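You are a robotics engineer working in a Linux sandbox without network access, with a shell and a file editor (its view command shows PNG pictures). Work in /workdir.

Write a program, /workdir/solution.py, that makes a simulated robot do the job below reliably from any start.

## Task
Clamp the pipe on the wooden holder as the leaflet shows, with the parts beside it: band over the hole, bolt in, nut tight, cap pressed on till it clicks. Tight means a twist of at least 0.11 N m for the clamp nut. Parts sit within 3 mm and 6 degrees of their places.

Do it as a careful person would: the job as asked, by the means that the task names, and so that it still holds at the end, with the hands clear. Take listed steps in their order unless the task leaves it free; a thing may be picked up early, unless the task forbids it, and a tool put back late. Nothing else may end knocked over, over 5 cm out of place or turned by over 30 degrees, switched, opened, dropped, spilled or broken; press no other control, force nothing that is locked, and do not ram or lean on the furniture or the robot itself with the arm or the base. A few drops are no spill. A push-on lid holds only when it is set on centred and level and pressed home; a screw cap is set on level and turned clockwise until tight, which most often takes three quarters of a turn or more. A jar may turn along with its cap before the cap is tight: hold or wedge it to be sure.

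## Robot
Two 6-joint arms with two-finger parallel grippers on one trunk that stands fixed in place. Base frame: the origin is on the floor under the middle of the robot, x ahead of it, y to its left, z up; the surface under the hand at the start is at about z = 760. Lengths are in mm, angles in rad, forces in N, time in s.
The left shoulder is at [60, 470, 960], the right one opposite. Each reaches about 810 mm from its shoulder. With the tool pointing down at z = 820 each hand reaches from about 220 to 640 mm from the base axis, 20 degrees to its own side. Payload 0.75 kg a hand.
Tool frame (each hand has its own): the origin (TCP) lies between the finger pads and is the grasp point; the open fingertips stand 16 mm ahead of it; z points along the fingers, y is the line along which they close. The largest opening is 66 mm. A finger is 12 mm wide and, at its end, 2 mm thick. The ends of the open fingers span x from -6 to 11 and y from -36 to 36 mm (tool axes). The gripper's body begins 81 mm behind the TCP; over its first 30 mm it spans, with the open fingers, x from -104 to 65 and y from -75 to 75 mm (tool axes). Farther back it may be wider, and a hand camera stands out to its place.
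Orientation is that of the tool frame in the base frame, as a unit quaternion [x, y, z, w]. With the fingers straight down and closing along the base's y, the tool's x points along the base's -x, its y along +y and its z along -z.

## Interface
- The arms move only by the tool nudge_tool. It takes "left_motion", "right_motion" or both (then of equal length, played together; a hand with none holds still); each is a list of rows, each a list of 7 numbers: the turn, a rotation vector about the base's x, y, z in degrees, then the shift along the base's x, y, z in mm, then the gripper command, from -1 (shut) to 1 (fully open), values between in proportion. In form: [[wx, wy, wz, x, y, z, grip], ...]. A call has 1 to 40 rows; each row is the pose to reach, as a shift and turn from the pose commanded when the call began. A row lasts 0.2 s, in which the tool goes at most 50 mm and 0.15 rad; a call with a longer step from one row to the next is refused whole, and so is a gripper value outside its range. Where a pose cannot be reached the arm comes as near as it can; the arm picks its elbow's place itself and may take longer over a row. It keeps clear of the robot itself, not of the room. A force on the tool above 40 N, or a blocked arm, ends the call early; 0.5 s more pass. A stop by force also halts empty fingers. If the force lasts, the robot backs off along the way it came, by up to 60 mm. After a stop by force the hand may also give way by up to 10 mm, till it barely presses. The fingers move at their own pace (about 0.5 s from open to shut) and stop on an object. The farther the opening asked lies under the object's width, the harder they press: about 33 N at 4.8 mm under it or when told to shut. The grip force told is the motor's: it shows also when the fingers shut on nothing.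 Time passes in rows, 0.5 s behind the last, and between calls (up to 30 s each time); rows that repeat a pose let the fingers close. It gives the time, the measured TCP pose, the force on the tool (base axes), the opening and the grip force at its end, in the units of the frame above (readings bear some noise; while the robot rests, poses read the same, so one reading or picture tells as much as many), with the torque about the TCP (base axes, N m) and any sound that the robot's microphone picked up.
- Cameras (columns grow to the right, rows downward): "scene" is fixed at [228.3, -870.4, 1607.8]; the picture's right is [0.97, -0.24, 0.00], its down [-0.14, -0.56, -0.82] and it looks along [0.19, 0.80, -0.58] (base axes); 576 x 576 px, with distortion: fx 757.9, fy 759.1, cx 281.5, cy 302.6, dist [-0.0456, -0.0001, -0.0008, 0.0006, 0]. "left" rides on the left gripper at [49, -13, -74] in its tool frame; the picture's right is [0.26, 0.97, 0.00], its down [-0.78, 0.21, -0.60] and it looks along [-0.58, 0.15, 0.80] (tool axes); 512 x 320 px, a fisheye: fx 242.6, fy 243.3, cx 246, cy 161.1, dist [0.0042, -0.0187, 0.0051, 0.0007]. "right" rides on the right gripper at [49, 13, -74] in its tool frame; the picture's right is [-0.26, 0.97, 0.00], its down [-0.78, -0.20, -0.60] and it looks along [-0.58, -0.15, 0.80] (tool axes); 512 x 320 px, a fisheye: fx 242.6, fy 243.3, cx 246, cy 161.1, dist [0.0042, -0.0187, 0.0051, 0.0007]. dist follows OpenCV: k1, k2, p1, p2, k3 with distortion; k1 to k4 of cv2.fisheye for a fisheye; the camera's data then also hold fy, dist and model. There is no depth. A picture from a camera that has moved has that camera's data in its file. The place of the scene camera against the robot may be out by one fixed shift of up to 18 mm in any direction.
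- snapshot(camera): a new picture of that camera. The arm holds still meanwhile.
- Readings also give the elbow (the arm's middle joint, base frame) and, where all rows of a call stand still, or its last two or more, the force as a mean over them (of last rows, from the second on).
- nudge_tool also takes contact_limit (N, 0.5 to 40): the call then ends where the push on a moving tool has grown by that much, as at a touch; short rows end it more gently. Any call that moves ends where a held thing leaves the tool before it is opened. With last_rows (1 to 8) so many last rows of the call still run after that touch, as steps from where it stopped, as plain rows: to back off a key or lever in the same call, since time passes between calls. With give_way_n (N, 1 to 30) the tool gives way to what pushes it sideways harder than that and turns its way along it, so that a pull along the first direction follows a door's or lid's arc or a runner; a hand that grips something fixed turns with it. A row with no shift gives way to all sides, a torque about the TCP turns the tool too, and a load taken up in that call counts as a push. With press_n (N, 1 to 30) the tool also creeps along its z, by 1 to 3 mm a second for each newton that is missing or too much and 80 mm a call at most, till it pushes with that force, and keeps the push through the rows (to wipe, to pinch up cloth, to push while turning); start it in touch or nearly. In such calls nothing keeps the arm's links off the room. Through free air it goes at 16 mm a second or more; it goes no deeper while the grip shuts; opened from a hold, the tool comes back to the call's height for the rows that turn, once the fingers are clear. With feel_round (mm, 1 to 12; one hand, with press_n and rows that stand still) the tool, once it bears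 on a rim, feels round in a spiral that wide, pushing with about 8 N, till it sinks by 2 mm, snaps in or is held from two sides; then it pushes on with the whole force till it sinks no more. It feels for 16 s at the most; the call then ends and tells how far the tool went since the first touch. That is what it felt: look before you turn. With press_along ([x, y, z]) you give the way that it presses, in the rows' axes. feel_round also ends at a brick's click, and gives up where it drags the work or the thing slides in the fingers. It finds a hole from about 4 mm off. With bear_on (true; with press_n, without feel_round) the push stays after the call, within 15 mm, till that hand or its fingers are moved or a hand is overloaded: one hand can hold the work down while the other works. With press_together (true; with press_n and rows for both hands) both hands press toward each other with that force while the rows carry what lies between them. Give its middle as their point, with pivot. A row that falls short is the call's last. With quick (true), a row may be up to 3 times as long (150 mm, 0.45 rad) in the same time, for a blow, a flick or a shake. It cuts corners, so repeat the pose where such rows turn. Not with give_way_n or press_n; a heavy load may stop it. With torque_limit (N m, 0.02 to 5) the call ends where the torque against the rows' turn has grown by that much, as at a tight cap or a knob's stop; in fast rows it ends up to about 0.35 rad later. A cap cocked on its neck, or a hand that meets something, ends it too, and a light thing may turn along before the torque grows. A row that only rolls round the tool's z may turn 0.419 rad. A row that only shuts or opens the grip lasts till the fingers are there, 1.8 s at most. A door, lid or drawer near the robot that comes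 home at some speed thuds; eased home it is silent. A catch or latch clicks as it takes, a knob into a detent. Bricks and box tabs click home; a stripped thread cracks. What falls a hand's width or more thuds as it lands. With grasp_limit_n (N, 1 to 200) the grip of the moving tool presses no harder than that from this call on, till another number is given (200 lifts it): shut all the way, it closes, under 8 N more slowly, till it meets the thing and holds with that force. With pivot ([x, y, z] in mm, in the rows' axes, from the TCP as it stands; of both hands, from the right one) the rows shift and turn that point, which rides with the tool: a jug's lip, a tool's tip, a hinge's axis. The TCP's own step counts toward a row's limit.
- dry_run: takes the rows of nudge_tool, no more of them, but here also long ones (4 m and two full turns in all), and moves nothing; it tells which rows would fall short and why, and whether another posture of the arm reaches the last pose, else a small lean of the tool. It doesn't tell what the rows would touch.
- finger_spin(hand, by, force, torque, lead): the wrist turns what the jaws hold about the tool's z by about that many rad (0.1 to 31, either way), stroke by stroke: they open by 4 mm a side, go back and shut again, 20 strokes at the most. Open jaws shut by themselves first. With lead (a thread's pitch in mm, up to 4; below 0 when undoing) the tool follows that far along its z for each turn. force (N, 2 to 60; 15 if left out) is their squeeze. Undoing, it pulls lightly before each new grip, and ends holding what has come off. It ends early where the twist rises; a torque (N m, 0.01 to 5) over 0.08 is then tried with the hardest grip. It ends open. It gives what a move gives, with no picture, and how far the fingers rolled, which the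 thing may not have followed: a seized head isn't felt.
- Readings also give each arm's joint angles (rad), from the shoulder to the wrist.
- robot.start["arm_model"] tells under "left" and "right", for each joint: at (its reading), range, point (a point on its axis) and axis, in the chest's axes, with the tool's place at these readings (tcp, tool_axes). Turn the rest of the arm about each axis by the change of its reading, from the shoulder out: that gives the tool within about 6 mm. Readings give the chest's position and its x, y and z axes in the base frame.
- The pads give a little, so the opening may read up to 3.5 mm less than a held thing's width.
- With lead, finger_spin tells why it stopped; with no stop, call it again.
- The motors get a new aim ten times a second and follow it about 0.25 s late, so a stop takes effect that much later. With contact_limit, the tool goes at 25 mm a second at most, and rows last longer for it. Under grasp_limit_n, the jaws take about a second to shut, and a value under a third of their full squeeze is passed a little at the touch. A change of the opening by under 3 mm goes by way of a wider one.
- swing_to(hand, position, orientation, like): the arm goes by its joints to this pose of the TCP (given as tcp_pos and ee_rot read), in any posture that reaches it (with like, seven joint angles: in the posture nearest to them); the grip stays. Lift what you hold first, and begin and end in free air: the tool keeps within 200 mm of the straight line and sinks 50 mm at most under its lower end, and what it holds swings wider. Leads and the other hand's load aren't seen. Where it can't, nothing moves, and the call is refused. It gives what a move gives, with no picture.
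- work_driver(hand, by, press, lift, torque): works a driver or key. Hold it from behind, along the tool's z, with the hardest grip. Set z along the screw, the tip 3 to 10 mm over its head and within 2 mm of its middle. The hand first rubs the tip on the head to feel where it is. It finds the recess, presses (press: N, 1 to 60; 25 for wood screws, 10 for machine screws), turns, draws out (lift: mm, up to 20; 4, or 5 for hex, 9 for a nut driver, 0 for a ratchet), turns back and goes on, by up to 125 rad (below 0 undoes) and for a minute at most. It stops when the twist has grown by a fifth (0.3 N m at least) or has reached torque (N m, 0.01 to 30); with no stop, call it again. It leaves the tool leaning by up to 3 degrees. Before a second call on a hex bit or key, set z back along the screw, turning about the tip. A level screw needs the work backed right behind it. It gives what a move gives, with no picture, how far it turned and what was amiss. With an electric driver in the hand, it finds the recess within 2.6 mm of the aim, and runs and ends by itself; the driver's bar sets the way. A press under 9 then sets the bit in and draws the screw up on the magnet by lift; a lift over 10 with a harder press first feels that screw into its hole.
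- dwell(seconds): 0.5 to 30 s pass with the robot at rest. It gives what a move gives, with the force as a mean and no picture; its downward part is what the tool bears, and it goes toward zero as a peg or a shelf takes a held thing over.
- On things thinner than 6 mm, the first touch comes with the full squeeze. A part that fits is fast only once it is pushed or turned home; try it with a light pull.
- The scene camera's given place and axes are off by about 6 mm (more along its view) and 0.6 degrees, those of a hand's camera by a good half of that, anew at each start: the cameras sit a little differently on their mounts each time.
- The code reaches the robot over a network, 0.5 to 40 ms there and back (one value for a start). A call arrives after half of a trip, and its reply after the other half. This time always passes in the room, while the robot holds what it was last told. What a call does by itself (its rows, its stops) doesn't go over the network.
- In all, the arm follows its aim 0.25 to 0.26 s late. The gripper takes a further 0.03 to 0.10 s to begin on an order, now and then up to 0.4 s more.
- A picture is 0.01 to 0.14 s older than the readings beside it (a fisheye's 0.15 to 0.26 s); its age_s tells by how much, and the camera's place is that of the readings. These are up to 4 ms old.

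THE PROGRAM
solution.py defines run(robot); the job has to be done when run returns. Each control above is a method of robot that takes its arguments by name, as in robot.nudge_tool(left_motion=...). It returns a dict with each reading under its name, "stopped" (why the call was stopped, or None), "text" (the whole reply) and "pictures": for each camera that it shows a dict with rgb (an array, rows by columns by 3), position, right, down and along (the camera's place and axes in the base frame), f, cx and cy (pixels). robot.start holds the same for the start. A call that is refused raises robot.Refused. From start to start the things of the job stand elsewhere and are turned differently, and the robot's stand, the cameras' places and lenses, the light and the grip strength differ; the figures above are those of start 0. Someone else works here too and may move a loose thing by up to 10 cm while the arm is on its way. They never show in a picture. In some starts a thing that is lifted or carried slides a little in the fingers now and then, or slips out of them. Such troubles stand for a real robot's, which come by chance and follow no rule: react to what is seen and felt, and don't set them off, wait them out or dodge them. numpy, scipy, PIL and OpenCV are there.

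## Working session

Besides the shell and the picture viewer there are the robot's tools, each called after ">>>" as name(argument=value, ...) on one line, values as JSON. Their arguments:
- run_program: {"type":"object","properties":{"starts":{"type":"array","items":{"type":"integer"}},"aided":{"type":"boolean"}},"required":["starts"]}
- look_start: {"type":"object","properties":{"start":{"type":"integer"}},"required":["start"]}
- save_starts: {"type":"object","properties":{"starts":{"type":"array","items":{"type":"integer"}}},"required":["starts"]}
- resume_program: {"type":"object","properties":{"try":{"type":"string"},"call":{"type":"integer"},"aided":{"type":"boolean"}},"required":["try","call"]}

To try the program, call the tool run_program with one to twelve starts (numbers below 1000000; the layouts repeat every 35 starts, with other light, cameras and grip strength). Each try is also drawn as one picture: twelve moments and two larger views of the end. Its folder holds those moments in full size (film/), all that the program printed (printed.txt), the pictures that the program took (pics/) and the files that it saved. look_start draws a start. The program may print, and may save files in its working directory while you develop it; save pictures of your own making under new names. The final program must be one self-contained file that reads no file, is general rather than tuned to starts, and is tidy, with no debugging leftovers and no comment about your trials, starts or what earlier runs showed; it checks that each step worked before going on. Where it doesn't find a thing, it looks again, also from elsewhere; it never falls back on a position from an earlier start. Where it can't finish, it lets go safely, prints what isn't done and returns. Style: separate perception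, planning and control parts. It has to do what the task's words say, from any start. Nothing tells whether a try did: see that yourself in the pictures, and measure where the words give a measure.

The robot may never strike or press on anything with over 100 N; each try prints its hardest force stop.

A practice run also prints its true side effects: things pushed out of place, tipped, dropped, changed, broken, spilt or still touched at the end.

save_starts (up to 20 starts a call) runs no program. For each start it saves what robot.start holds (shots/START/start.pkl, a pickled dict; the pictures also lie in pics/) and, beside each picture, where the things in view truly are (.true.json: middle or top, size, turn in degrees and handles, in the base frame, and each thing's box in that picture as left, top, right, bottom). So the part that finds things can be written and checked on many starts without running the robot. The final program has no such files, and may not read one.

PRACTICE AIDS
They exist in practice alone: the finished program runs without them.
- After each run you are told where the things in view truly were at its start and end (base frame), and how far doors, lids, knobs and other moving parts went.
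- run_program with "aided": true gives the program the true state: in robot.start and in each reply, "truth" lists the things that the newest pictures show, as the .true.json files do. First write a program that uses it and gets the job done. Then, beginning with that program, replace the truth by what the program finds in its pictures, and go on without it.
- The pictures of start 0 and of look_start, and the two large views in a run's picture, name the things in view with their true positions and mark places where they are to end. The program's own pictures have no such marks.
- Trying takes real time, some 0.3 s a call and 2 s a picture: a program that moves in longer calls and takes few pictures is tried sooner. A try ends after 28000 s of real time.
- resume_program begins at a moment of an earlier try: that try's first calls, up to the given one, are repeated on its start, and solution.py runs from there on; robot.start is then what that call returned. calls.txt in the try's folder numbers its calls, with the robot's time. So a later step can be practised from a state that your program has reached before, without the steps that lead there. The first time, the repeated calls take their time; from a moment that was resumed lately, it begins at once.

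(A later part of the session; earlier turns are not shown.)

```bash
cd /workdir && ls -la . src tmp runs && wc -l src/*
```

```text
.:
total 136
drwxr-xr-x  9 agent agent  4096 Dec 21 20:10 .
drwxr-xr-x 22 root  root   4096 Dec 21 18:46 ..
drwxr-xr-x  2 agent agent  4096 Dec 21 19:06 __pycache__
-rw-r--r--  1 agent agent   226 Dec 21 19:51 build.py
-rw-r--r--  1 agent agent  4028 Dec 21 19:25 dev.py
-rw-r--r--  1 agent agent   959 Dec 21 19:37 holder_true.json
-rw-r--r--  1 agent agent  3253 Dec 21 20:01 hooks.py
-rw-r--r--  1 agent agent  3898 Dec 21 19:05 lib0.py
-rw-r--r--  1 agent agent   688 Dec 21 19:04 mont.py
drwxr-xr-x  2 agent agent  4096 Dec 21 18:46 pics
drwxr-xr-x 35 agent agent  4096 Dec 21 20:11 runs
drwxr-xr-x 36 agent agent  4096 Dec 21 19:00 shots
-rw-r--r--  1 agent agent  1477 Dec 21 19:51 show.py
-rw-r--r--  1 agent agent 52026 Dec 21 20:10 solution.py
drwxr-xr-x  2 agent agent  4096 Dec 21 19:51 src
drwxr-xr-x  3 agent agent  4096 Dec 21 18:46 start0
drwxr-xr-x  2 agent agent  4096 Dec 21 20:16 tmp
-rw-r--r--  1 agent agent   884 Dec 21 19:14 vis0.py
-rw-r--r--  1 agent agent  3547 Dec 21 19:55 x1.py
-rw-r--r--  1 agent agent  1151 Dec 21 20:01 x2.py
-rw-r--r--  1 agent agent  2056 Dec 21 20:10 x3.py

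runs:
total 140
drwxr-xr-x 35 agent agent 4096 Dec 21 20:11 .
drwxr-xr-x  9 agent agent 4096 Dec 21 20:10 ..
drwxr-xr-x  4 agent agent 4096 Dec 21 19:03 003_start0
drwxr-xr-x  4 agent agent 4096 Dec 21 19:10 004_start0
drwxr-xr-x  4 agent agent 4096 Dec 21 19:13 005_start0
drwxr-xr-x  4 agent agent 4096 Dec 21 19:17 006_start0
drwxr-xr-x  4 agent agent 4096 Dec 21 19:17 006_start1
drwxr-xr-x  4 agent agent 4096 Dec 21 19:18 006_start10
drwxr-xr-x  4 agent agent 4096 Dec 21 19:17 006_start11
drwxr-xr-x  4 agent agent 4096 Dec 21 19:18 006_start2
drwxr-xr-x  4 agent agent 4096 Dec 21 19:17 006_start3
drwxr-xr-x  4 agent agent 4096 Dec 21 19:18 006_start4
drwxr-xr-x  4 agent agent 4096 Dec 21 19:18 006_start5
drwxr-xr-x  4 agent agent 4096 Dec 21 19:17 006_start6
drwxr-xr-x  4 agent agent 4096 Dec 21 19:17 006_start7
drwxr-xr-x  4 agent agent 4096 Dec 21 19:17 006_start8
drwxr-xr-x  4 agent agent 4096 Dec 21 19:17 006_start9
drwxr-xr-x  4 agent agent 4096 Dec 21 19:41 007_start18
drwxr-xr-x  4 agent agent 4096 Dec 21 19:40 007_start30
drwxr-xr-x  4 agent agent 4096 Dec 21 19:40 007_start4
drwxr-xr-x  4 agent agent 4096 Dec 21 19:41 007_start5
drwxr-xr-x  4 agent agent 4096 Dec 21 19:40 007_start8
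drwxr-xr-x  4 agent agent 4096 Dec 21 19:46 008_start0
drwxr-xr-x  4 agent agent 4096 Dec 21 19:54 009_start15
drwxr-xr-x  4 agent agent 4096 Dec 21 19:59 010_start12
drwxr-xr-x  4 agent agent 4096 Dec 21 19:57 010_start15
drwxr-xr-x  4 agent agent 4096 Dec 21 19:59 010_start19
drwxr-xr-x  4 agent agent 4096 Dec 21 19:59 010_start31
drwxr-xr-x  4 agent agent 4096 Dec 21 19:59 010_start5
drwxr-xr-x  4 agent agent 4096 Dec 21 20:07 011_start31
drwxr-xr-x  4 agent agent 4096 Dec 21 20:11 012_start15
drwxr-xr-x  4 agent agent 4096 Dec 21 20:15 012_start19
drwxr-xr-x  4 agent agent 4096 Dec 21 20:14 012_start31
drwxr-xr-x  4 agent agent 4096 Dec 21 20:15 012_start5
drwxr-xr-x  4 agent agent 4096 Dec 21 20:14 012_start7

src:
total 72
drwxr-xr-x 2 agent agent  4096 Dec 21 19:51 .
drwxr-xr-x 9 agent agent  4096 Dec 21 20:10 ..
-rw-r--r-- 1 agent agent  2529 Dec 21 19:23 a_geometry.py
-rw-r--r-- 1 agent agent 17702 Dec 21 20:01 b_fit.py
-rw-r--r-- 1 agent agent  4844 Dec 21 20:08 c_models.py
-rw-r--r-- 1 agent agent  2551 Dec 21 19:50 d_kinematics.py
-rw-r--r-- 1 agent agent  4445 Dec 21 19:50 e_belief.py
-rw-r--r-- 1 agent agent  3098 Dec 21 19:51 f_eyes.py
-rw-r--r-- 1 agent agent  7297 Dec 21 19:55 h_plan.py
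-rw-r--r-- 1 agent agent  4247 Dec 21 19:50 k_control.py

tmp:
total 14052
drwxr-xr-x 2 agent agent    4096 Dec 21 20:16 .
drwxr-xr-x 9 agent agent    4096 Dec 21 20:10 ..
-rw-r--r-- 1 agent agent 1014573 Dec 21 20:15 a.png
-rw-r--r-- 1 agent agent   46713 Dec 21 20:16 all.py
-rw-r--r-- 1 agent agent  384077 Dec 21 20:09 b.png
-rw-r--r-- 1 agent agent    1953 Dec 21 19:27 b1.py
-rw-r--r-- 1 agent agent    1494 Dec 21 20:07 b2.py
-rw-r--r-- 1 agent agent     587 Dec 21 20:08 b3.py
-rw-r--r-- 1 agent agent    1664 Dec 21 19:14 ba.pkl
-rw-r--r-- 1 agent agent    3196 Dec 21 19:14 ba.py
-rw-r--r-- 1 agent agent     986 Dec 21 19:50 e1.py
-rw-r--r-- 1 agent agent    1193 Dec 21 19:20 f.py
-rw-r--r-- 1 agent agent     432 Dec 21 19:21 f2.py
-rw-r--r-- 1 agent agent   11002 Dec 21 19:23 f3.pkl
-rw-r--r-- 1 agent agent    1901 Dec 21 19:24 f3.py
-rw-r--r-- 1 agent agent    1883 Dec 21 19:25 h1.pkl
-rw-r--r-- 1 agent agent    1569 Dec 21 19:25 h1.py
-rw-r--r-- 1 agent agent    2081 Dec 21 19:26 h2.pkl
-rw-r--r-- 1 agent agent    1328 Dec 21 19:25 h2.py
-rw-r--r-- 1 agent agent   19326 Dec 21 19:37 h3.pkl
-rw-r--r-- 1 agent agent    1205 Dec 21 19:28 h3.py
-rw-r--r-- 1 agent agent  106235 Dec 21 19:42 k1.pkl
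-rw-r--r-- 1 agent agent    1288 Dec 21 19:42 k1.py
-rw-r--r-- 1 agent agent    2028 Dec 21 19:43 k2.py
-rw-r--r-- 1 agent agent    1215 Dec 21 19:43 k3.py
-rw-r--r-- 1 agent agent     509 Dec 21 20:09 k4.py
-rw-r--r-- 1 agent agent     428 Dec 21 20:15 k5.py
-rw-r--r-- 1 agent agent    1621 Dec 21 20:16 k6.py
-rw-r--r-- 1 agent agent 4523402 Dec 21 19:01 m0.png
-rw-r--r-- 1 agent agent 4491494 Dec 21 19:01 m1.png
-rw-r--r-- 1 agent agent 3682598 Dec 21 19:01 m2.png
-rw-r--r-- 1 agent agent     694 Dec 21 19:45 t1.py
   99 src/a_geometry.py
  367 src/b_fit.py
  105 src/c_models.py
   55 src/d_kinematics.py
  100 src/e_belief.py
   60 src/f_eyes.py
  138 src/h_plan.py
   99 src/k_control.py
 1023 total
```

```bash
cd /workdir && cat src/a_geometry.py src/b_fit.py src/c_models.py
```

```text
"""Clamp the pipe on the wooden holder: band over the hole, bolt in, nut tight, cap on.

The program has five parts: geometry, perception, planning, control and the job itself.
Lengths are in mm and angles in rad unless a name says degrees; poses are 4 x 4 matrices.
"""
import cv2
import numpy as np
from scipy.spatial.transform import Rotation

# ======================================================================================
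# Geometry
# ======================================================================================

X, Y, Z = np.eye(3)
DEG = np.pi / 180


def unit(v):
    v = np.asarray(v, float)
    return v / (np.linalg.norm(v, axis=-1, keepdims=True) + 1e-12)


def turn(rotvec):
    return cv2.Rodrigues(np.asarray(rotvec, float))[0]


def rotvec_of(rot):
    return Rotation.from_matrix(rot).as_rotvec()


def pose(pos=(0, 0, 0), rot=None):
    t = np.eye(4)
    t[:3, 3] = pos
    if rot is not None:
        t[:3, :3] = rot
    return t


def spin(axis, angle):
    return pose(rot=turn(np.asarray(axis, float) * angle))


def inverse(t):
    return pose(-t[:3, :3].T @ t[:3, 3], t[:3, :3].T)


def apply(t, points):
    return np.asarray(points, float) @ t[:3, :3].T + t[:3, 3]


def twist_pose(d):
    """The pose of a small motion given as (shift, rotation vector)."""
    return pose(d[:3], turn(d[3:]))


def twist_of(t):
    return np.r_[t[:3, 3], rotvec_of(t[:3, :3])]


def skew(v):
    return np.array([[0, -v[2], v[1]], [v[2], 0, -v[0]], [-v[1], v[0], 0]])


def adjoint(t):
    """Carries a small motion from the frame t into the frame that t is given in."""
    rot = t[:3, :3]
    return np.block([[rot, skew(t[:3, 3]) @ rot], [np.zeros((3, 3)), rot]])


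def spread(shift, degrees):
    """Covariance of a pose from its standard deviations in mm and degrees."""
    return np.diag(np.r_[np.ones(3) * shift, np.ones(3) * degrees * DEG] ** 2)


def carried(t, cov):
    a = adjoint(t)
    return a @ cov @ a.T


def wrap(angle, period=2 * np.pi):
    return (angle + period / 2) % period - period / 2


def yaw_of(t):
    return np.arctan2(t[1, 0] - t[0, 1], t[0, 0] + t[1, 1])


def frame_along(axis):
    """A rotation whose z is the given axis."""
    z = unit(axis)
    x = unit(np.cross(Y if abs(z[1]) < 0.9 else -Z, z))
    return np.array([x, np.cross(z, x), z]).T


def slerp(a, b, s):
    """The pose at the share s of the straight way from a to b."""
    rot = turn(s * rotvec_of(b[:3, :3] @ a[:3, :3].T)) @ a[:3, :3]
    return pose(a[:3, 3] + s * (b[:3, 3] - a[:3, 3]), rot)


# ======================================================================================
# Perception: solids, pictures, and the fit of a solid's edges to a picture
# ======================================================================================

PLAIN, PALE, DARK = 0, 1, 2   # an edge's inner side: anything, greyer than wood, darker


def along_line(a, b, step):
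    n = max(1, int(round(np.linalg.norm(b - a) / step)))
    return a + np.outer((np.arange(n) + 0.5) / n, b - a), np.tile(unit(b - a), (n, 1))


class Prism:
    """A convex outline in x, y drawn out from z0 to z1, and set at a pose."""

    def __init__(self, outline, z0, z1, at=None, kind=PLAIN, step=4.0, weight=1.0, skip=()):
        self.at = np.eye(4) if at is None else at
        self.kind, self.weight = kind, weight
        outline = np.asarray(outline, float)
        n = len(outline)
        low, high = (apply(self.at, np.c_[outline, np.full(n, z)]) for z in (z0, z1))
        up = self.at[:3, 2]
        sides = unit(np.cross(np.roll(low, -1, 0) - low, up))
        self.normals = np.vstack([sides, -up, up])
        self.offsets = np.einsum('ij,ij->i', self.normals, np.vstack([low, low[0], high[0]]))
        self.lines = []
        for i in range(n):
            j = (i + 1) % n
            for a, b, faces in ((low[i], low[j], (i, n)), (high[i], high[j], (i, n + 1)),
                                (low[j], high[j], (i, j))):
                if not set(faces) & set(skip):
                    self.lines.append((along_line(a, b, step), faces))

    def edges(self, eye):
        facing = self.normals @ eye > self.offsets
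        for (points, tangents), (f, g) in self.lines:
            if facing[f] or facing[g]:
                outward = np.tile(unit(self.normals[f] + self.normals[g]), (len(points), 1))
                outline = facing[f] != facing[g]
                yield points, tangents, outward, self.kind if outline else PLAIN, \
                    self.weight * (1.0 if outline else 0.6)

    def hides(self, points, eye, margin):
        start = points @ self.normals.T - self.offsets - margin
        rate = (eye - points) @ self.normals.T
        at = -start / np.where(np.abs(rate) < 1e-9, 1e-9, rate)
        enter = np.where(rate < 0, at, 0).max(1)
        leave = np.where(rate >= 0, at, 1).min(1)
        return np.maximum(enter, 0) < np.minimum(leave, 1)


def box(x, y, z, **style):
    return Prism([(x[0], y[0]), (x[1], y[0]), (x[1], y[1]), (x[0], y[1])], *z, **style)


class Cylinder:
    """A round solid along the z of a pose; rims tells which of its two ends show as edges."""

    def __init__(self, radius, z0, z1, at=None, kind=PLAIN, step=4.0, weight=1.0,
                 rims=(True, True), sides=True):
        self.at = np.eye(4) if at is None else at
        self.radius, self.ends, self.rims, self.sides = radius, (z0, z1), rims, sides
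        self.kind, self.step, self.weight = kind, step, weight

    def edges(self, eye):
        rot, r = self.at[:3, :3], self.radius
        e = apply(inverse(self.at), eye)
        towards, far = np.arctan2(e[1], e[0]), np.hypot(e[0], e[1])
        half = np.arccos(min(1.0, r / far))
        if self.sides and far > r:
            for a in (towards - half, towards + half):
                out = np.array([np.cos(a), np.sin(a), 0])
                points, tangents = along_line(r * out + self.ends[0] * Z,
                                              r * out + self.ends[1] * Z, self.step)
                yield apply(self.at, points), tangents @ rot.T, \
                    np.tile(rot @ out, (len(points), 1)), self.kind, self.weight
        a = np.linspace(0, 2 * np.pi, max(12, int(2 * np.pi * r / self.step)), endpoint=False)
        out = np.c_[np.cos(a), np.sin(a), 0 * a]
        near = np.abs(wrap(a - towards)) < half
        for z, sign, shown in zip(self.ends, (-1, 1), self.rims):
            facing = sign * (e[2] - z) > 0
            groups = ((~near, True), (near, False)) if facing else ((near, True),)
            for chosen, outline in groups if shown else ():
                o = out[chosen]
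                yield apply(self.at, r * o + z * Z), np.cross(Z, o) @ rot.T, \
                    unit(o + sign * Z) @ rot.T, self.kind if outline else PLAIN, \
                    self.weight * (1.0 if outline else 0.6)

    def hides(self, points, eye, margin):
        back = inverse(self.at)
        p = apply(back, points)
        d = apply(back, eye) - p
        a = (d[:, :2] ** 2).sum(1) + 1e-9
        b = (p[:, :2] * d[:, :2]).sum(1)
        root = b * b - a * ((p[:, :2] ** 2).sum(1) - (self.radius + margin) ** 2)
        s = np.sqrt(np.maximum(root, 0))
        dz = np.where(np.abs(d[:, 2]) < 1e-9, 1e-9, d[:, 2])
        t0, t1 = (self.ends[0] - margin - p[:, 2]) / dz, (self.ends[1] + margin - p[:, 2]) / dz
        enter = np.maximum.reduce([(-b - s) / a, np.minimum(t0, t1), 0 * a])
        leave = np.minimum.reduce([(-b + s) / a, np.maximum(t0, t1), 1 + 0 * a])
        return (root > 0) & (enter < leave)


class Stroke:
    """Edges that hide nothing: lines through corners, with the inner side on their left."""

    def __init__(self, corners, normal, kind=PLAIN, step=2.0, weight=1.0):
        corners, self.normal = np.asarray(corners, float), np.asarray(normal, float)
        parts = [along_line(a, b, step) for a, b in zip(corners, corners[1:])]
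        self.points, self.tangents = (np.vstack(p) for p in zip(*parts))
        self.kind, self.weight = kind, weight

    def edges(self, eye):
        yield self.points, self.tangents, np.cross(self.tangents, self.normal), \
            self.kind, self.weight

    def hides(self, points, eye, margin):
        return np.zeros(len(points), bool)


class Edges:
    """The edge points of some solids that an eye sees; others are (pose, solids) in the way."""

    def __init__(self, solids, eye, others=()):
        found = [e for s in solids if s.weight for e in s.edges(eye) if len(e[0])]
        self.points, self.tangents, self.outward = (
            np.vstack([e[i] for e in found]) for i in range(3))
        self.kinds, self.weights = (
            np.concatenate([np.full(len(e[0]), e[i]) for e in found]) for i in (3, 4))
        hidden = np.zeros(len(self.points), bool)
        for solid in solids:
            hidden |= solid.hides(self.points, eye, -0.25)
        for at, things in others:
            back = inverse(at)
            points, other_eye = apply(back, self.points), apply(back, eye)
            for solid in things:
                hidden |= solid.hides(points, other_eye, -0.8)
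        self.keep(~hidden)

    def keep(self, chosen):
        for name in ('points', 'tangents', 'outward', 'kinds', 'weights'):
            setattr(self, name, getattr(self, name)[chosen])


class Picture:
    """A camera's picture with its lens, its colour features and the pixels that can be used."""

    DIRECTIONS = 16

    def __init__(self, data):
        self.rgb = np.asarray(data['rgb'])
        self.focal = np.array([data['f'], data.get('fy', data['f'])])
        self.centre = np.array([data['cx'], data['cy']])
        self.dist = np.asarray(data.get('dist', np.zeros(5)), float)
        self.fisheye = data.get('model') == 'fisheye'
        axes = np.array([data['right'], data['down'], data['along']], float).T
        self.told = pose(data['position'], Rotation.from_matrix(axes).as_matrix())
        smooth = cv2.GaussianBlur(self.rgb.astype(np.float32), (0, 0), 0.6)
        r, g, b = cv2.split(smooth)
        self.light = np.sqrt((r + g + b) / 765 + 0.01)
        self.grey = (b - (r + g) / 2) / (b + (r + g) / 2 + 30)
        self.features = cv2.merge([self.light, 1.3 * self.grey, (r - g) / (r + g + 30)])
        rows, cols = np.indices(r.shape)
        self.usable = np.ones(r.shape, np.uint8)
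        if self.fisheye:
            self.usable[np.hypot(cols - self.centre[0], rows - self.centre[1]) > 256] = 0
        self.usable[[0, 1, -2, -1]] = 0
        self.usable[:, [0, 1, -2, -1]] = 0
        self._maps = {}

    def project(self, p):
        k = self.dist
        if self.fisheye:
            r = np.hypot(p[..., 0], p[..., 1]) + 1e-9
            t = np.arctan2(r, p[..., 2])
            s = t * t
            scale = t * (1 + s * (k[0] + s * (k[1] + s * (k[2] + s * k[3])))) / r
        else:
            depth = np.maximum(p[..., 2], 1e-3)
            s = np.minimum((p[..., 0] ** 2 + p[..., 1] ** 2) / depth ** 2, 1.0)
            scale = (1 + s * (k[0] + s * k[1])) / depth
        return self.centre + self.focal * p[..., :2] * scale[..., None]

    def rays(self, pixels):
        m = (np.asarray(pixels, float) - self.centre) / self.focal
        d = np.linalg.norm(m, axis=-1, keepdims=True) + 1e-12
        t, k = d, self.dist
        for _ in range(6):
            s = t * t
            t = d / (1 + s * (k[0] + s * (k[1] + self.fisheye * s * (k[2] + s * k[3]))))
        angle = t if self.fisheye else np.arctan(t)
        return np.concatenate([np.sin(angle) * m / d, np.cos(angle)], -1)

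    def index(self, pixels):
        h, w = self.usable.shape
        return np.clip(pixels[..., 1] + 0.5, 0, h - 1).astype(np.int32), \
            np.clip(pixels[..., 0] + 0.5, 0, w - 1).astype(np.int32)

    def shows(self, pixels):
        return self.usable[self.index(pixels)] > 0

    def sample(self, image, pixels):
        grid = np.atleast_3d(pixels.astype(np.float32).T).T if pixels.ndim < 3 else \
            pixels.astype(np.float32)
        found = cv2.remap(image, grid.reshape(-1, pixels.shape[-2], 2), None, cv2.INTER_LINEAR,
                          borderMode=cv2.BORDER_REPLICATE)
        return found.reshape(pixels.shape[:-1] + image.shape[2:])

    def edge_maps(self, kind, reach):
        """How much each pixel looks like an edge of this kind, for each outward direction."""
        if (kind, reach) in self._maps:
            return self._maps[kind, reach]
        maps = np.empty((self.DIRECTIONS,) + self.usable.shape, np.uint8)
        if reach:
            square = np.ones((2 * reach + 1,) * 2, np.uint8)
            for i, m in enumerate(self.edge_maps(kind, 0)):
                maps[i] = cv2.blur(cv2.dilate(m, square), (reach // 2 * 2 + 3,) * 2)
        else:
            gx, gy = ([cv2.Sobel(f, -1, *d, scale=0.25) for f in cv2.split(self.features)]
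                      for d in ((1, 0), (0, 1)))
            xx, xy, yy = (sum(p * q for p, q in zip(u, v)) for u, v in ((gx, gx), (gx, gy), (gy, gy)))
            half = self.DIRECTIONS // 2
            ways = [(float(np.cos(a)), float(np.sin(a))) for a in np.arange(half) * np.pi / half]
            sizes = [cv2.sqrt(np.abs(c * c * xx + 2 * c * s * xy + s * s * yy)) for c, s in ways]
            for i, (c, s) in enumerate(ways):
                light, grey = c * gx[0] + s * gy[0], c * gx[1] + s * gy[1]
                across = 0.9 * sizes[(i + half // 2) % half]
                for j, sign in ((i, 1), (i + half, -1)):
                    g = np.maximum(contrast(sizes[i], sign * light, sign * grey, kind) - across, 0)
                    maps[j] = cv2.divide(g, g + 0.06, scale=255, dtype=cv2.CV_8U) * self.usable
        self._maps[kind, reach] = maps
        return maps


def contrast(size, lighter, greyer, kind):
    """How well a change of the features from inside to outside suits an edge's kind."""
    if kind == PALE:
        return np.maximum(0.6 * size - 0.9 * greyer, 0)
    if kind == DARK:
        return size * (lighter > 0)
    return size


class Fit:
    """Where a thing stands in a camera's frame, and how well the picture bears that out."""

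    def __init__(self, at, info, pull, support, count):
        self.at, self.info, self.pull = at, info, pull
        self.support, self.count = support, count


def linearise(picture, edges, at):
    """Pixels, outward pixel normals, and how the pixels move with the thing's own motion."""
    rot = at[:3, :3]
    p = apply(at, edges.points)
    pixels = picture.project(p)
    by_shift = np.stack([(picture.project(p + 0.05 * axis) - pixels) / 0.05 for axis in rot.T], -1)
    by_turn = np.cross(edges.points[:, None], by_shift)
    tangent = np.einsum('nij,nj->ni', by_shift, edges.tangents)
    normals = unit(tangent[:, ::-1] * (1, -1))
    outward = np.einsum('nij,nj,ni->n', by_shift, edges.outward, normals)
    return pixels, normals * np.where(outward < 0, -1, 1)[:, None], \
        np.concatenate([by_shift, by_turn], -1)


def edge_scores(picture, edges, pixels, normals, reach):
    """The mean edge response for each of many placings of the same edge points."""
    bins = np.round(np.arctan2(normals[..., 1], normals[..., 0]) / (2 * np.pi)
                    * picture.DIRECTIONS).astype(int) % picture.DIRECTIONS
    rows, cols = picture.index(pixels)
    flat = rows * picture.usable.shape[1] + cols
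    response = np.zeros(flat.shape, np.float32)
    for kind in np.unique(edges.kinds):
        i = edges.kinds == kind
        response[:, i] = picture.edge_maps(kind, reach).take(
            flat[:, i] + bins[i] * picture.usable.size)
    response[picture.usable.take(flat) == 0] = 50 + 6 * reach
    return response @ edges.weights / edges.weights.sum() / 255


def search(picture, solids, at, cov, others=(), tries=2500, keep=3):
    """The few (score, pose) within the given uncertainty that best suit the picture's edges."""
    edges = Edges(solids, inverse(at)[:3, 3], others)
    if len(edges.points) < 4:
        return [(0.0, at)]
    rng = np.random.default_rng(0)
    edges.keep(rng.permutation(len(edges.points))[:160])
    pixels, normals, motion = linearise(picture, edges, at)
    root = np.linalg.cholesky(cov + 1e-12 * np.eye(6))
    motion = (motion @ root).reshape(-1, 6)
    size = np.sqrt((motion ** 2).sum() / len(pixels))
    guesses = 1.2 * rng.standard_normal((tries, 6))
    guesses[0] = 0
    _, gains, axes = np.linalg.svd(motion / np.sqrt(len(pixels)), full_matrices=False)
    for reach in [r for r in (6, 3) if r < size / 2] + [1, 1]:
        moved = np.float32(pixels + (guesses @ motion.T).reshape(len(guesses), -1, 2))
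        scores = edge_scores(picture, edges, moved, normals, reach) - 0.004 * (guesses ** 2).sum(1)
        order = np.argsort(-scores)[:40]
        best = guesses[order]
        width = np.minimum(0.5, 0.6 * reach / gains)
        guesses = np.vstack([best, np.repeat(best, 30, 0)
                             + (rng.standard_normal((1200, 6)) * width) @ axes])
    chosen = []
    for score, guess in zip(scores[order], best):
        if all(np.linalg.norm(gains * (axes @ (guess - c))) > 2.5 for _, c in chosen):
            chosen.append((score, guess))
    return [(score, at @ twist_pose(root @ c)) for score, c in chosen[:keep]]


def edge_candidates(picture, edges, pixels, normals, reach):
    """Offsets along each normal at which the picture has an edge, and their strengths."""
    steps = np.arange(-reach - 1, reach + 1.01, 0.5)
    line = pixels[:, None] + steps[:, None] * normals[:, None]
    side = (normals[:, ::-1] * (1, -1))[:, None]
    profile = sum(picture.sample(picture.features, line + s * side) for s in (-1, 0, 1)) / 3
    change = profile[:, 3:] - profile[:, :-3]
    strength = np.zeros(change.shape[:2])
    for kind in np.unique(edges.kinds):
        c = change[edges.kinds == kind]
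        strength[edges.kinds == kind] = contrast(np.linalg.norm(c, axis=-1), c[..., 0], c[..., 1], kind)
    before, here, after = strength[:, :-2], strength[:, 1:-1], strength[:, 2:]
    peak = (here >= before) & (here > after) & (here > 0.012)
    offsets = steps[2:-3] + 0.25 + 0.25 * (after - before) / np.maximum(
        2 * here - before - after, 1e-6) * peak
    return offsets, peak * here / (here + 0.05)


def refine(picture, solids, at, prior, cov, others=()):
    """Robust least squares of the edge offsets, starting from at and held by the prior."""
    weight_of_prior = np.linalg.inv(cov + 1e-12 * np.eye(6))
    fit = Fit(prior, np.zeros((6, 6)), np.zeros(6), 0.0, 0)
    for widths in ((2.5, 2.0, 1.5), (1.2, 1.0, 0.8), (0.7, 0.7, 0.7)):
        edges = Edges(solids, inverse(at)[:3, 3], others)
        edges.keep(picture.shows(picture.project(apply(at, edges.points))))
        if len(edges.points) < 6:
            return fit
        pixels, normals, motion = linearise(picture, edges, at)
        rate = np.einsum('ni,nij->nj', normals, motion)
        offsets, strength = edge_candidates(picture, edges, pixels, normals, 5)
        away = twist_of(inverse(prior) @ at)
        step, each = np.zeros(6), np.arange(len(pixels))
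        for width in widths:
            miss = offsets - (rate @ step)[:, None]
            belief = strength / (1 + (miss / (1.6 * width)) ** 2) ** 2
            best = belief.argmax(1)
            weights = belief[each, best] * edges.weights / 0.8
            info = rate.T @ (rate * weights[:, None])
            pull = rate.T @ (weights * offsets[each, best])
            step = np.linalg.solve(info + weight_of_prior, pull - weight_of_prior @ away)
        at = at @ twist_pose(step)
        support = belief[each, best] @ edges.weights / edges.weights.sum()
        fit = Fit(at, info, pull - info @ step, support, len(pixels))
    return fit


def locate(picture, solids, prior, cov, others=(), **how):
    """The best fit of the solids near a prior pose; cov is in the thing's own frame."""
    weight_of_prior = np.linalg.inv(cov + 1e-12 * np.eye(6))

    def merit(fit):
        away = twist_of(inverse(prior) @ fit.at)
        return (fit.support - 0.2) * fit.count ** 0.5 - 0.03 * away @ weight_of_prior @ away

    return max((refine(picture, solids, at, prior, cov, others)
                for _, at in search(picture, solids, prior, cov, others, **how)), key=merit)


# ======================================================================================
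# Perception: the shapes of the fingers and of the things of the job
# ======================================================================================

TIP_Z, TIP_X = 16.3, 3.5   # the fingertips' end and their middle, in the tool frame


def finger_edges(gap):
    """The outline of both fingers as the hand's camera sees it, in the tool frame."""
    strokes = []
    for s in (-1, 1):
        def at(x, out, z):
            return x, s * (gap / 2 + out), z
        strokes += [Stroke([at(7.2, 0, TIP_Z), at(-0.2, 0, TIP_Z)], s * -Z, DARK, 1.0),
                    Stroke([at(-1.16, 0, TIP_Z), at(-24.5, 6.3, -50)], s * -X, DARK, 2.5),
                    Stroke([at(8.16, 2.75, TIP_Z), at(15.65, 17.84, -20)], s * X, DARK, 2.0)]
    return strokes


def mask_fingers(picture, mount, gap):
    """Marks the pixels that the fingers cover as unusable."""
    blade = [(8.2, 0, TIP_Z), (8.2, 2.8, TIP_Z), (-1.2, 0, TIP_Z), (-28, 7.2, -60),
             (20, 6, -40), (19.8, 26.2, -40), (-10, 30, -60)]
    knuckle = [(12 + 13 * np.cos(a), out, -52 + 13 * np.sin(a))
               for a in np.arange(8) * np.pi / 4 for out in (6, 36)]
    root = [(x, out, z) for x, z in ((-27, -58), (18, -58), (18, -80), (-27, -80))
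            for out in (7, 45)]
    covered = np.zeros_like(picture.usable)
    for side in (-1, 1):
        for corners in map(np.array, (blade, knuckle, root)):
            corners = (corners + (0, gap / 2, 0)) * (1, side, 1)
            points = np.vstack([(s * corners[:, None] + (1 - s) * corners).reshape(-1, 3)
                                for s in (0.25, 0.5)])
            pixels = picture.project(apply(inverse(mount), points))
            cv2.fillConvexPoly(covered, cv2.convexHull(np.round(pixels).astype(np.int32)), 1)
    disc = cv2.getStructuringElement(cv2.MORPH_ELLIPSE, (7, 7))
    picture.usable[cv2.dilate(covered, disc) > 0] = 0


# The holder's frame lies on the table under the hole: y runs along the pipe toward its fixed
# end, x away from the robot. The band's frame is the same, but lies on the pipe's axis.
TABLE_Z = 760.0
PIPE_Z, PIPE_END, PIPE_R, BLOCK_Z = 50.0, -79.2, 13.35, 37.0
ALONG_Y = spin(X, -np.pi / 2)
ON_PIPE = pose((0, 0, PIPE_Z))


def circle(x, y, z, radius, n=8):
    a = np.linspace(0, 2 * np.pi, n + 1)
    return np.c_[x + radius * np.cos(a), y + radius * np.sin(a), z + 0 * a]


def mark_on_pipe(radius, n):
    points = circle(0, 0, 0, radius, n)
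    points[:, 2] = PIPE_Z + np.sqrt(13.75 ** 2 - points[:, 0] ** 2)
    return points


HOLDER = [
    Cylinder(13.6, PIPE_END, 70, ON_PIPE @ ALONG_Y, PALE, rims=(True, False)),
    Cylinder(13.6, 88, 120, ON_PIPE @ ALONG_Y, PALE, rims=(False, False)),
    Cylinder(13.6, 70, 150, ON_PIPE @ ALONG_Y, weight=0),
    box((-59.9, -20.8), (-28.1, 28.1), (17.5, BLOCK_Z), kind=PALE, step=3),
    box((-62.1, 35.4), (-110.3, 150), (0, 17.5), step=7, weight=0.7),
    box((-28, 28), (70.2, 86.8), (17.5, 36.4), weight=0.7),
    box((-28, 28), (120.2, 136.8), (17.5, 36.4), weight=0.7),
    Stroke(mark_on_pipe(6.65, 16), Z, PLAIN, 3),
    Stroke(mark_on_pipe(1.75, 8), Z, DARK, 2),
    *(Stroke(circle(x, y, 18.2, 3.4), Z, PALE, 3) for x in (-53.2, 26.9) for y in (-101.4, 142)),
]


LUG_TIP, LUG_HALF, LUG_TOP, SLOT_END = -47.3, 14.6, 7.0, -27.8


def forked_lug(z0, z1, weight):
    style = dict(kind=PALE, step=2.5, weight=weight)
    prong = [(LUG_TIP, -LUG_HALF), (SLOT_END, -LUG_HALF), (SLOT_END, -5.2), (-43.2, -5.2),
             (LUG_TIP, -7.0)]
    return [Prism(prong, z0, z1, skip=(1,), **style),
            Prism([(x, -y) for x, y in prong[::-1]], z0, z1, skip=(2,), **style),
            box((SLOT_END, -14.5), (-LUG_HALF, LUG_HALF), (z0, z1), skip=(1, 3), **style),
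            box((SLOT_END, -27), (-5.2, 5.2), (z0, z1), skip=(0, 1, 2), **style)]


BAND = [Cylinder(15.4, -38, 38, ALONG_Y, PALE, 3), *forked_lug(4.9, LUG_TOP, 1.0),
        *forked_lug(-LUG_TOP, -4.9, 0.7)]


def hexagon(across):
    a = np.arange(6) * np.pi / 3
    return across / np.sqrt(3) * np.c_[np.cos(a), np.sin(a)]


# The small parts stand on the origins of their frames.
CAP_R, CAP_H, NUT_H, BOLT_H = 16.5, 27.0, 8.3, 30.0
CAP = [Cylinder(CAP_R, 0, CAP_H - 2, None, PALE, 3, rims=(True, False)),
       Cylinder(CAP_R - 1, CAP_H - 2, CAP_H - 0.5, None, PALE, 3, rims=(False, True), sides=False)]
NUT = [Prism(hexagon(14.3), 0, NUT_H, None, PALE, 2), Stroke(circle(0, 0, NUT_H, 4.6, 16), Z, DARK)]
BOLT = [Cylinder(10, 2.5, 5, None, PALE, 2.5, sides=False),
        box((-4.8, 4.8), (-4.8, 4.8), (5, 10), step=2, weight=0.5),
        Cylinder(4.7, 10, BOLT_H, None, PALE, 2, rims=(False, True))]
SOCKET = [Cylinder(9.5, 0, 64, None, PLAIN, 3)]
SHAPES = {'holder': HOLDER, 'band': BAND, 'bolt': BOLT, 'nut': NUT, 'cap': CAP, 'socket': SOCKET}
```

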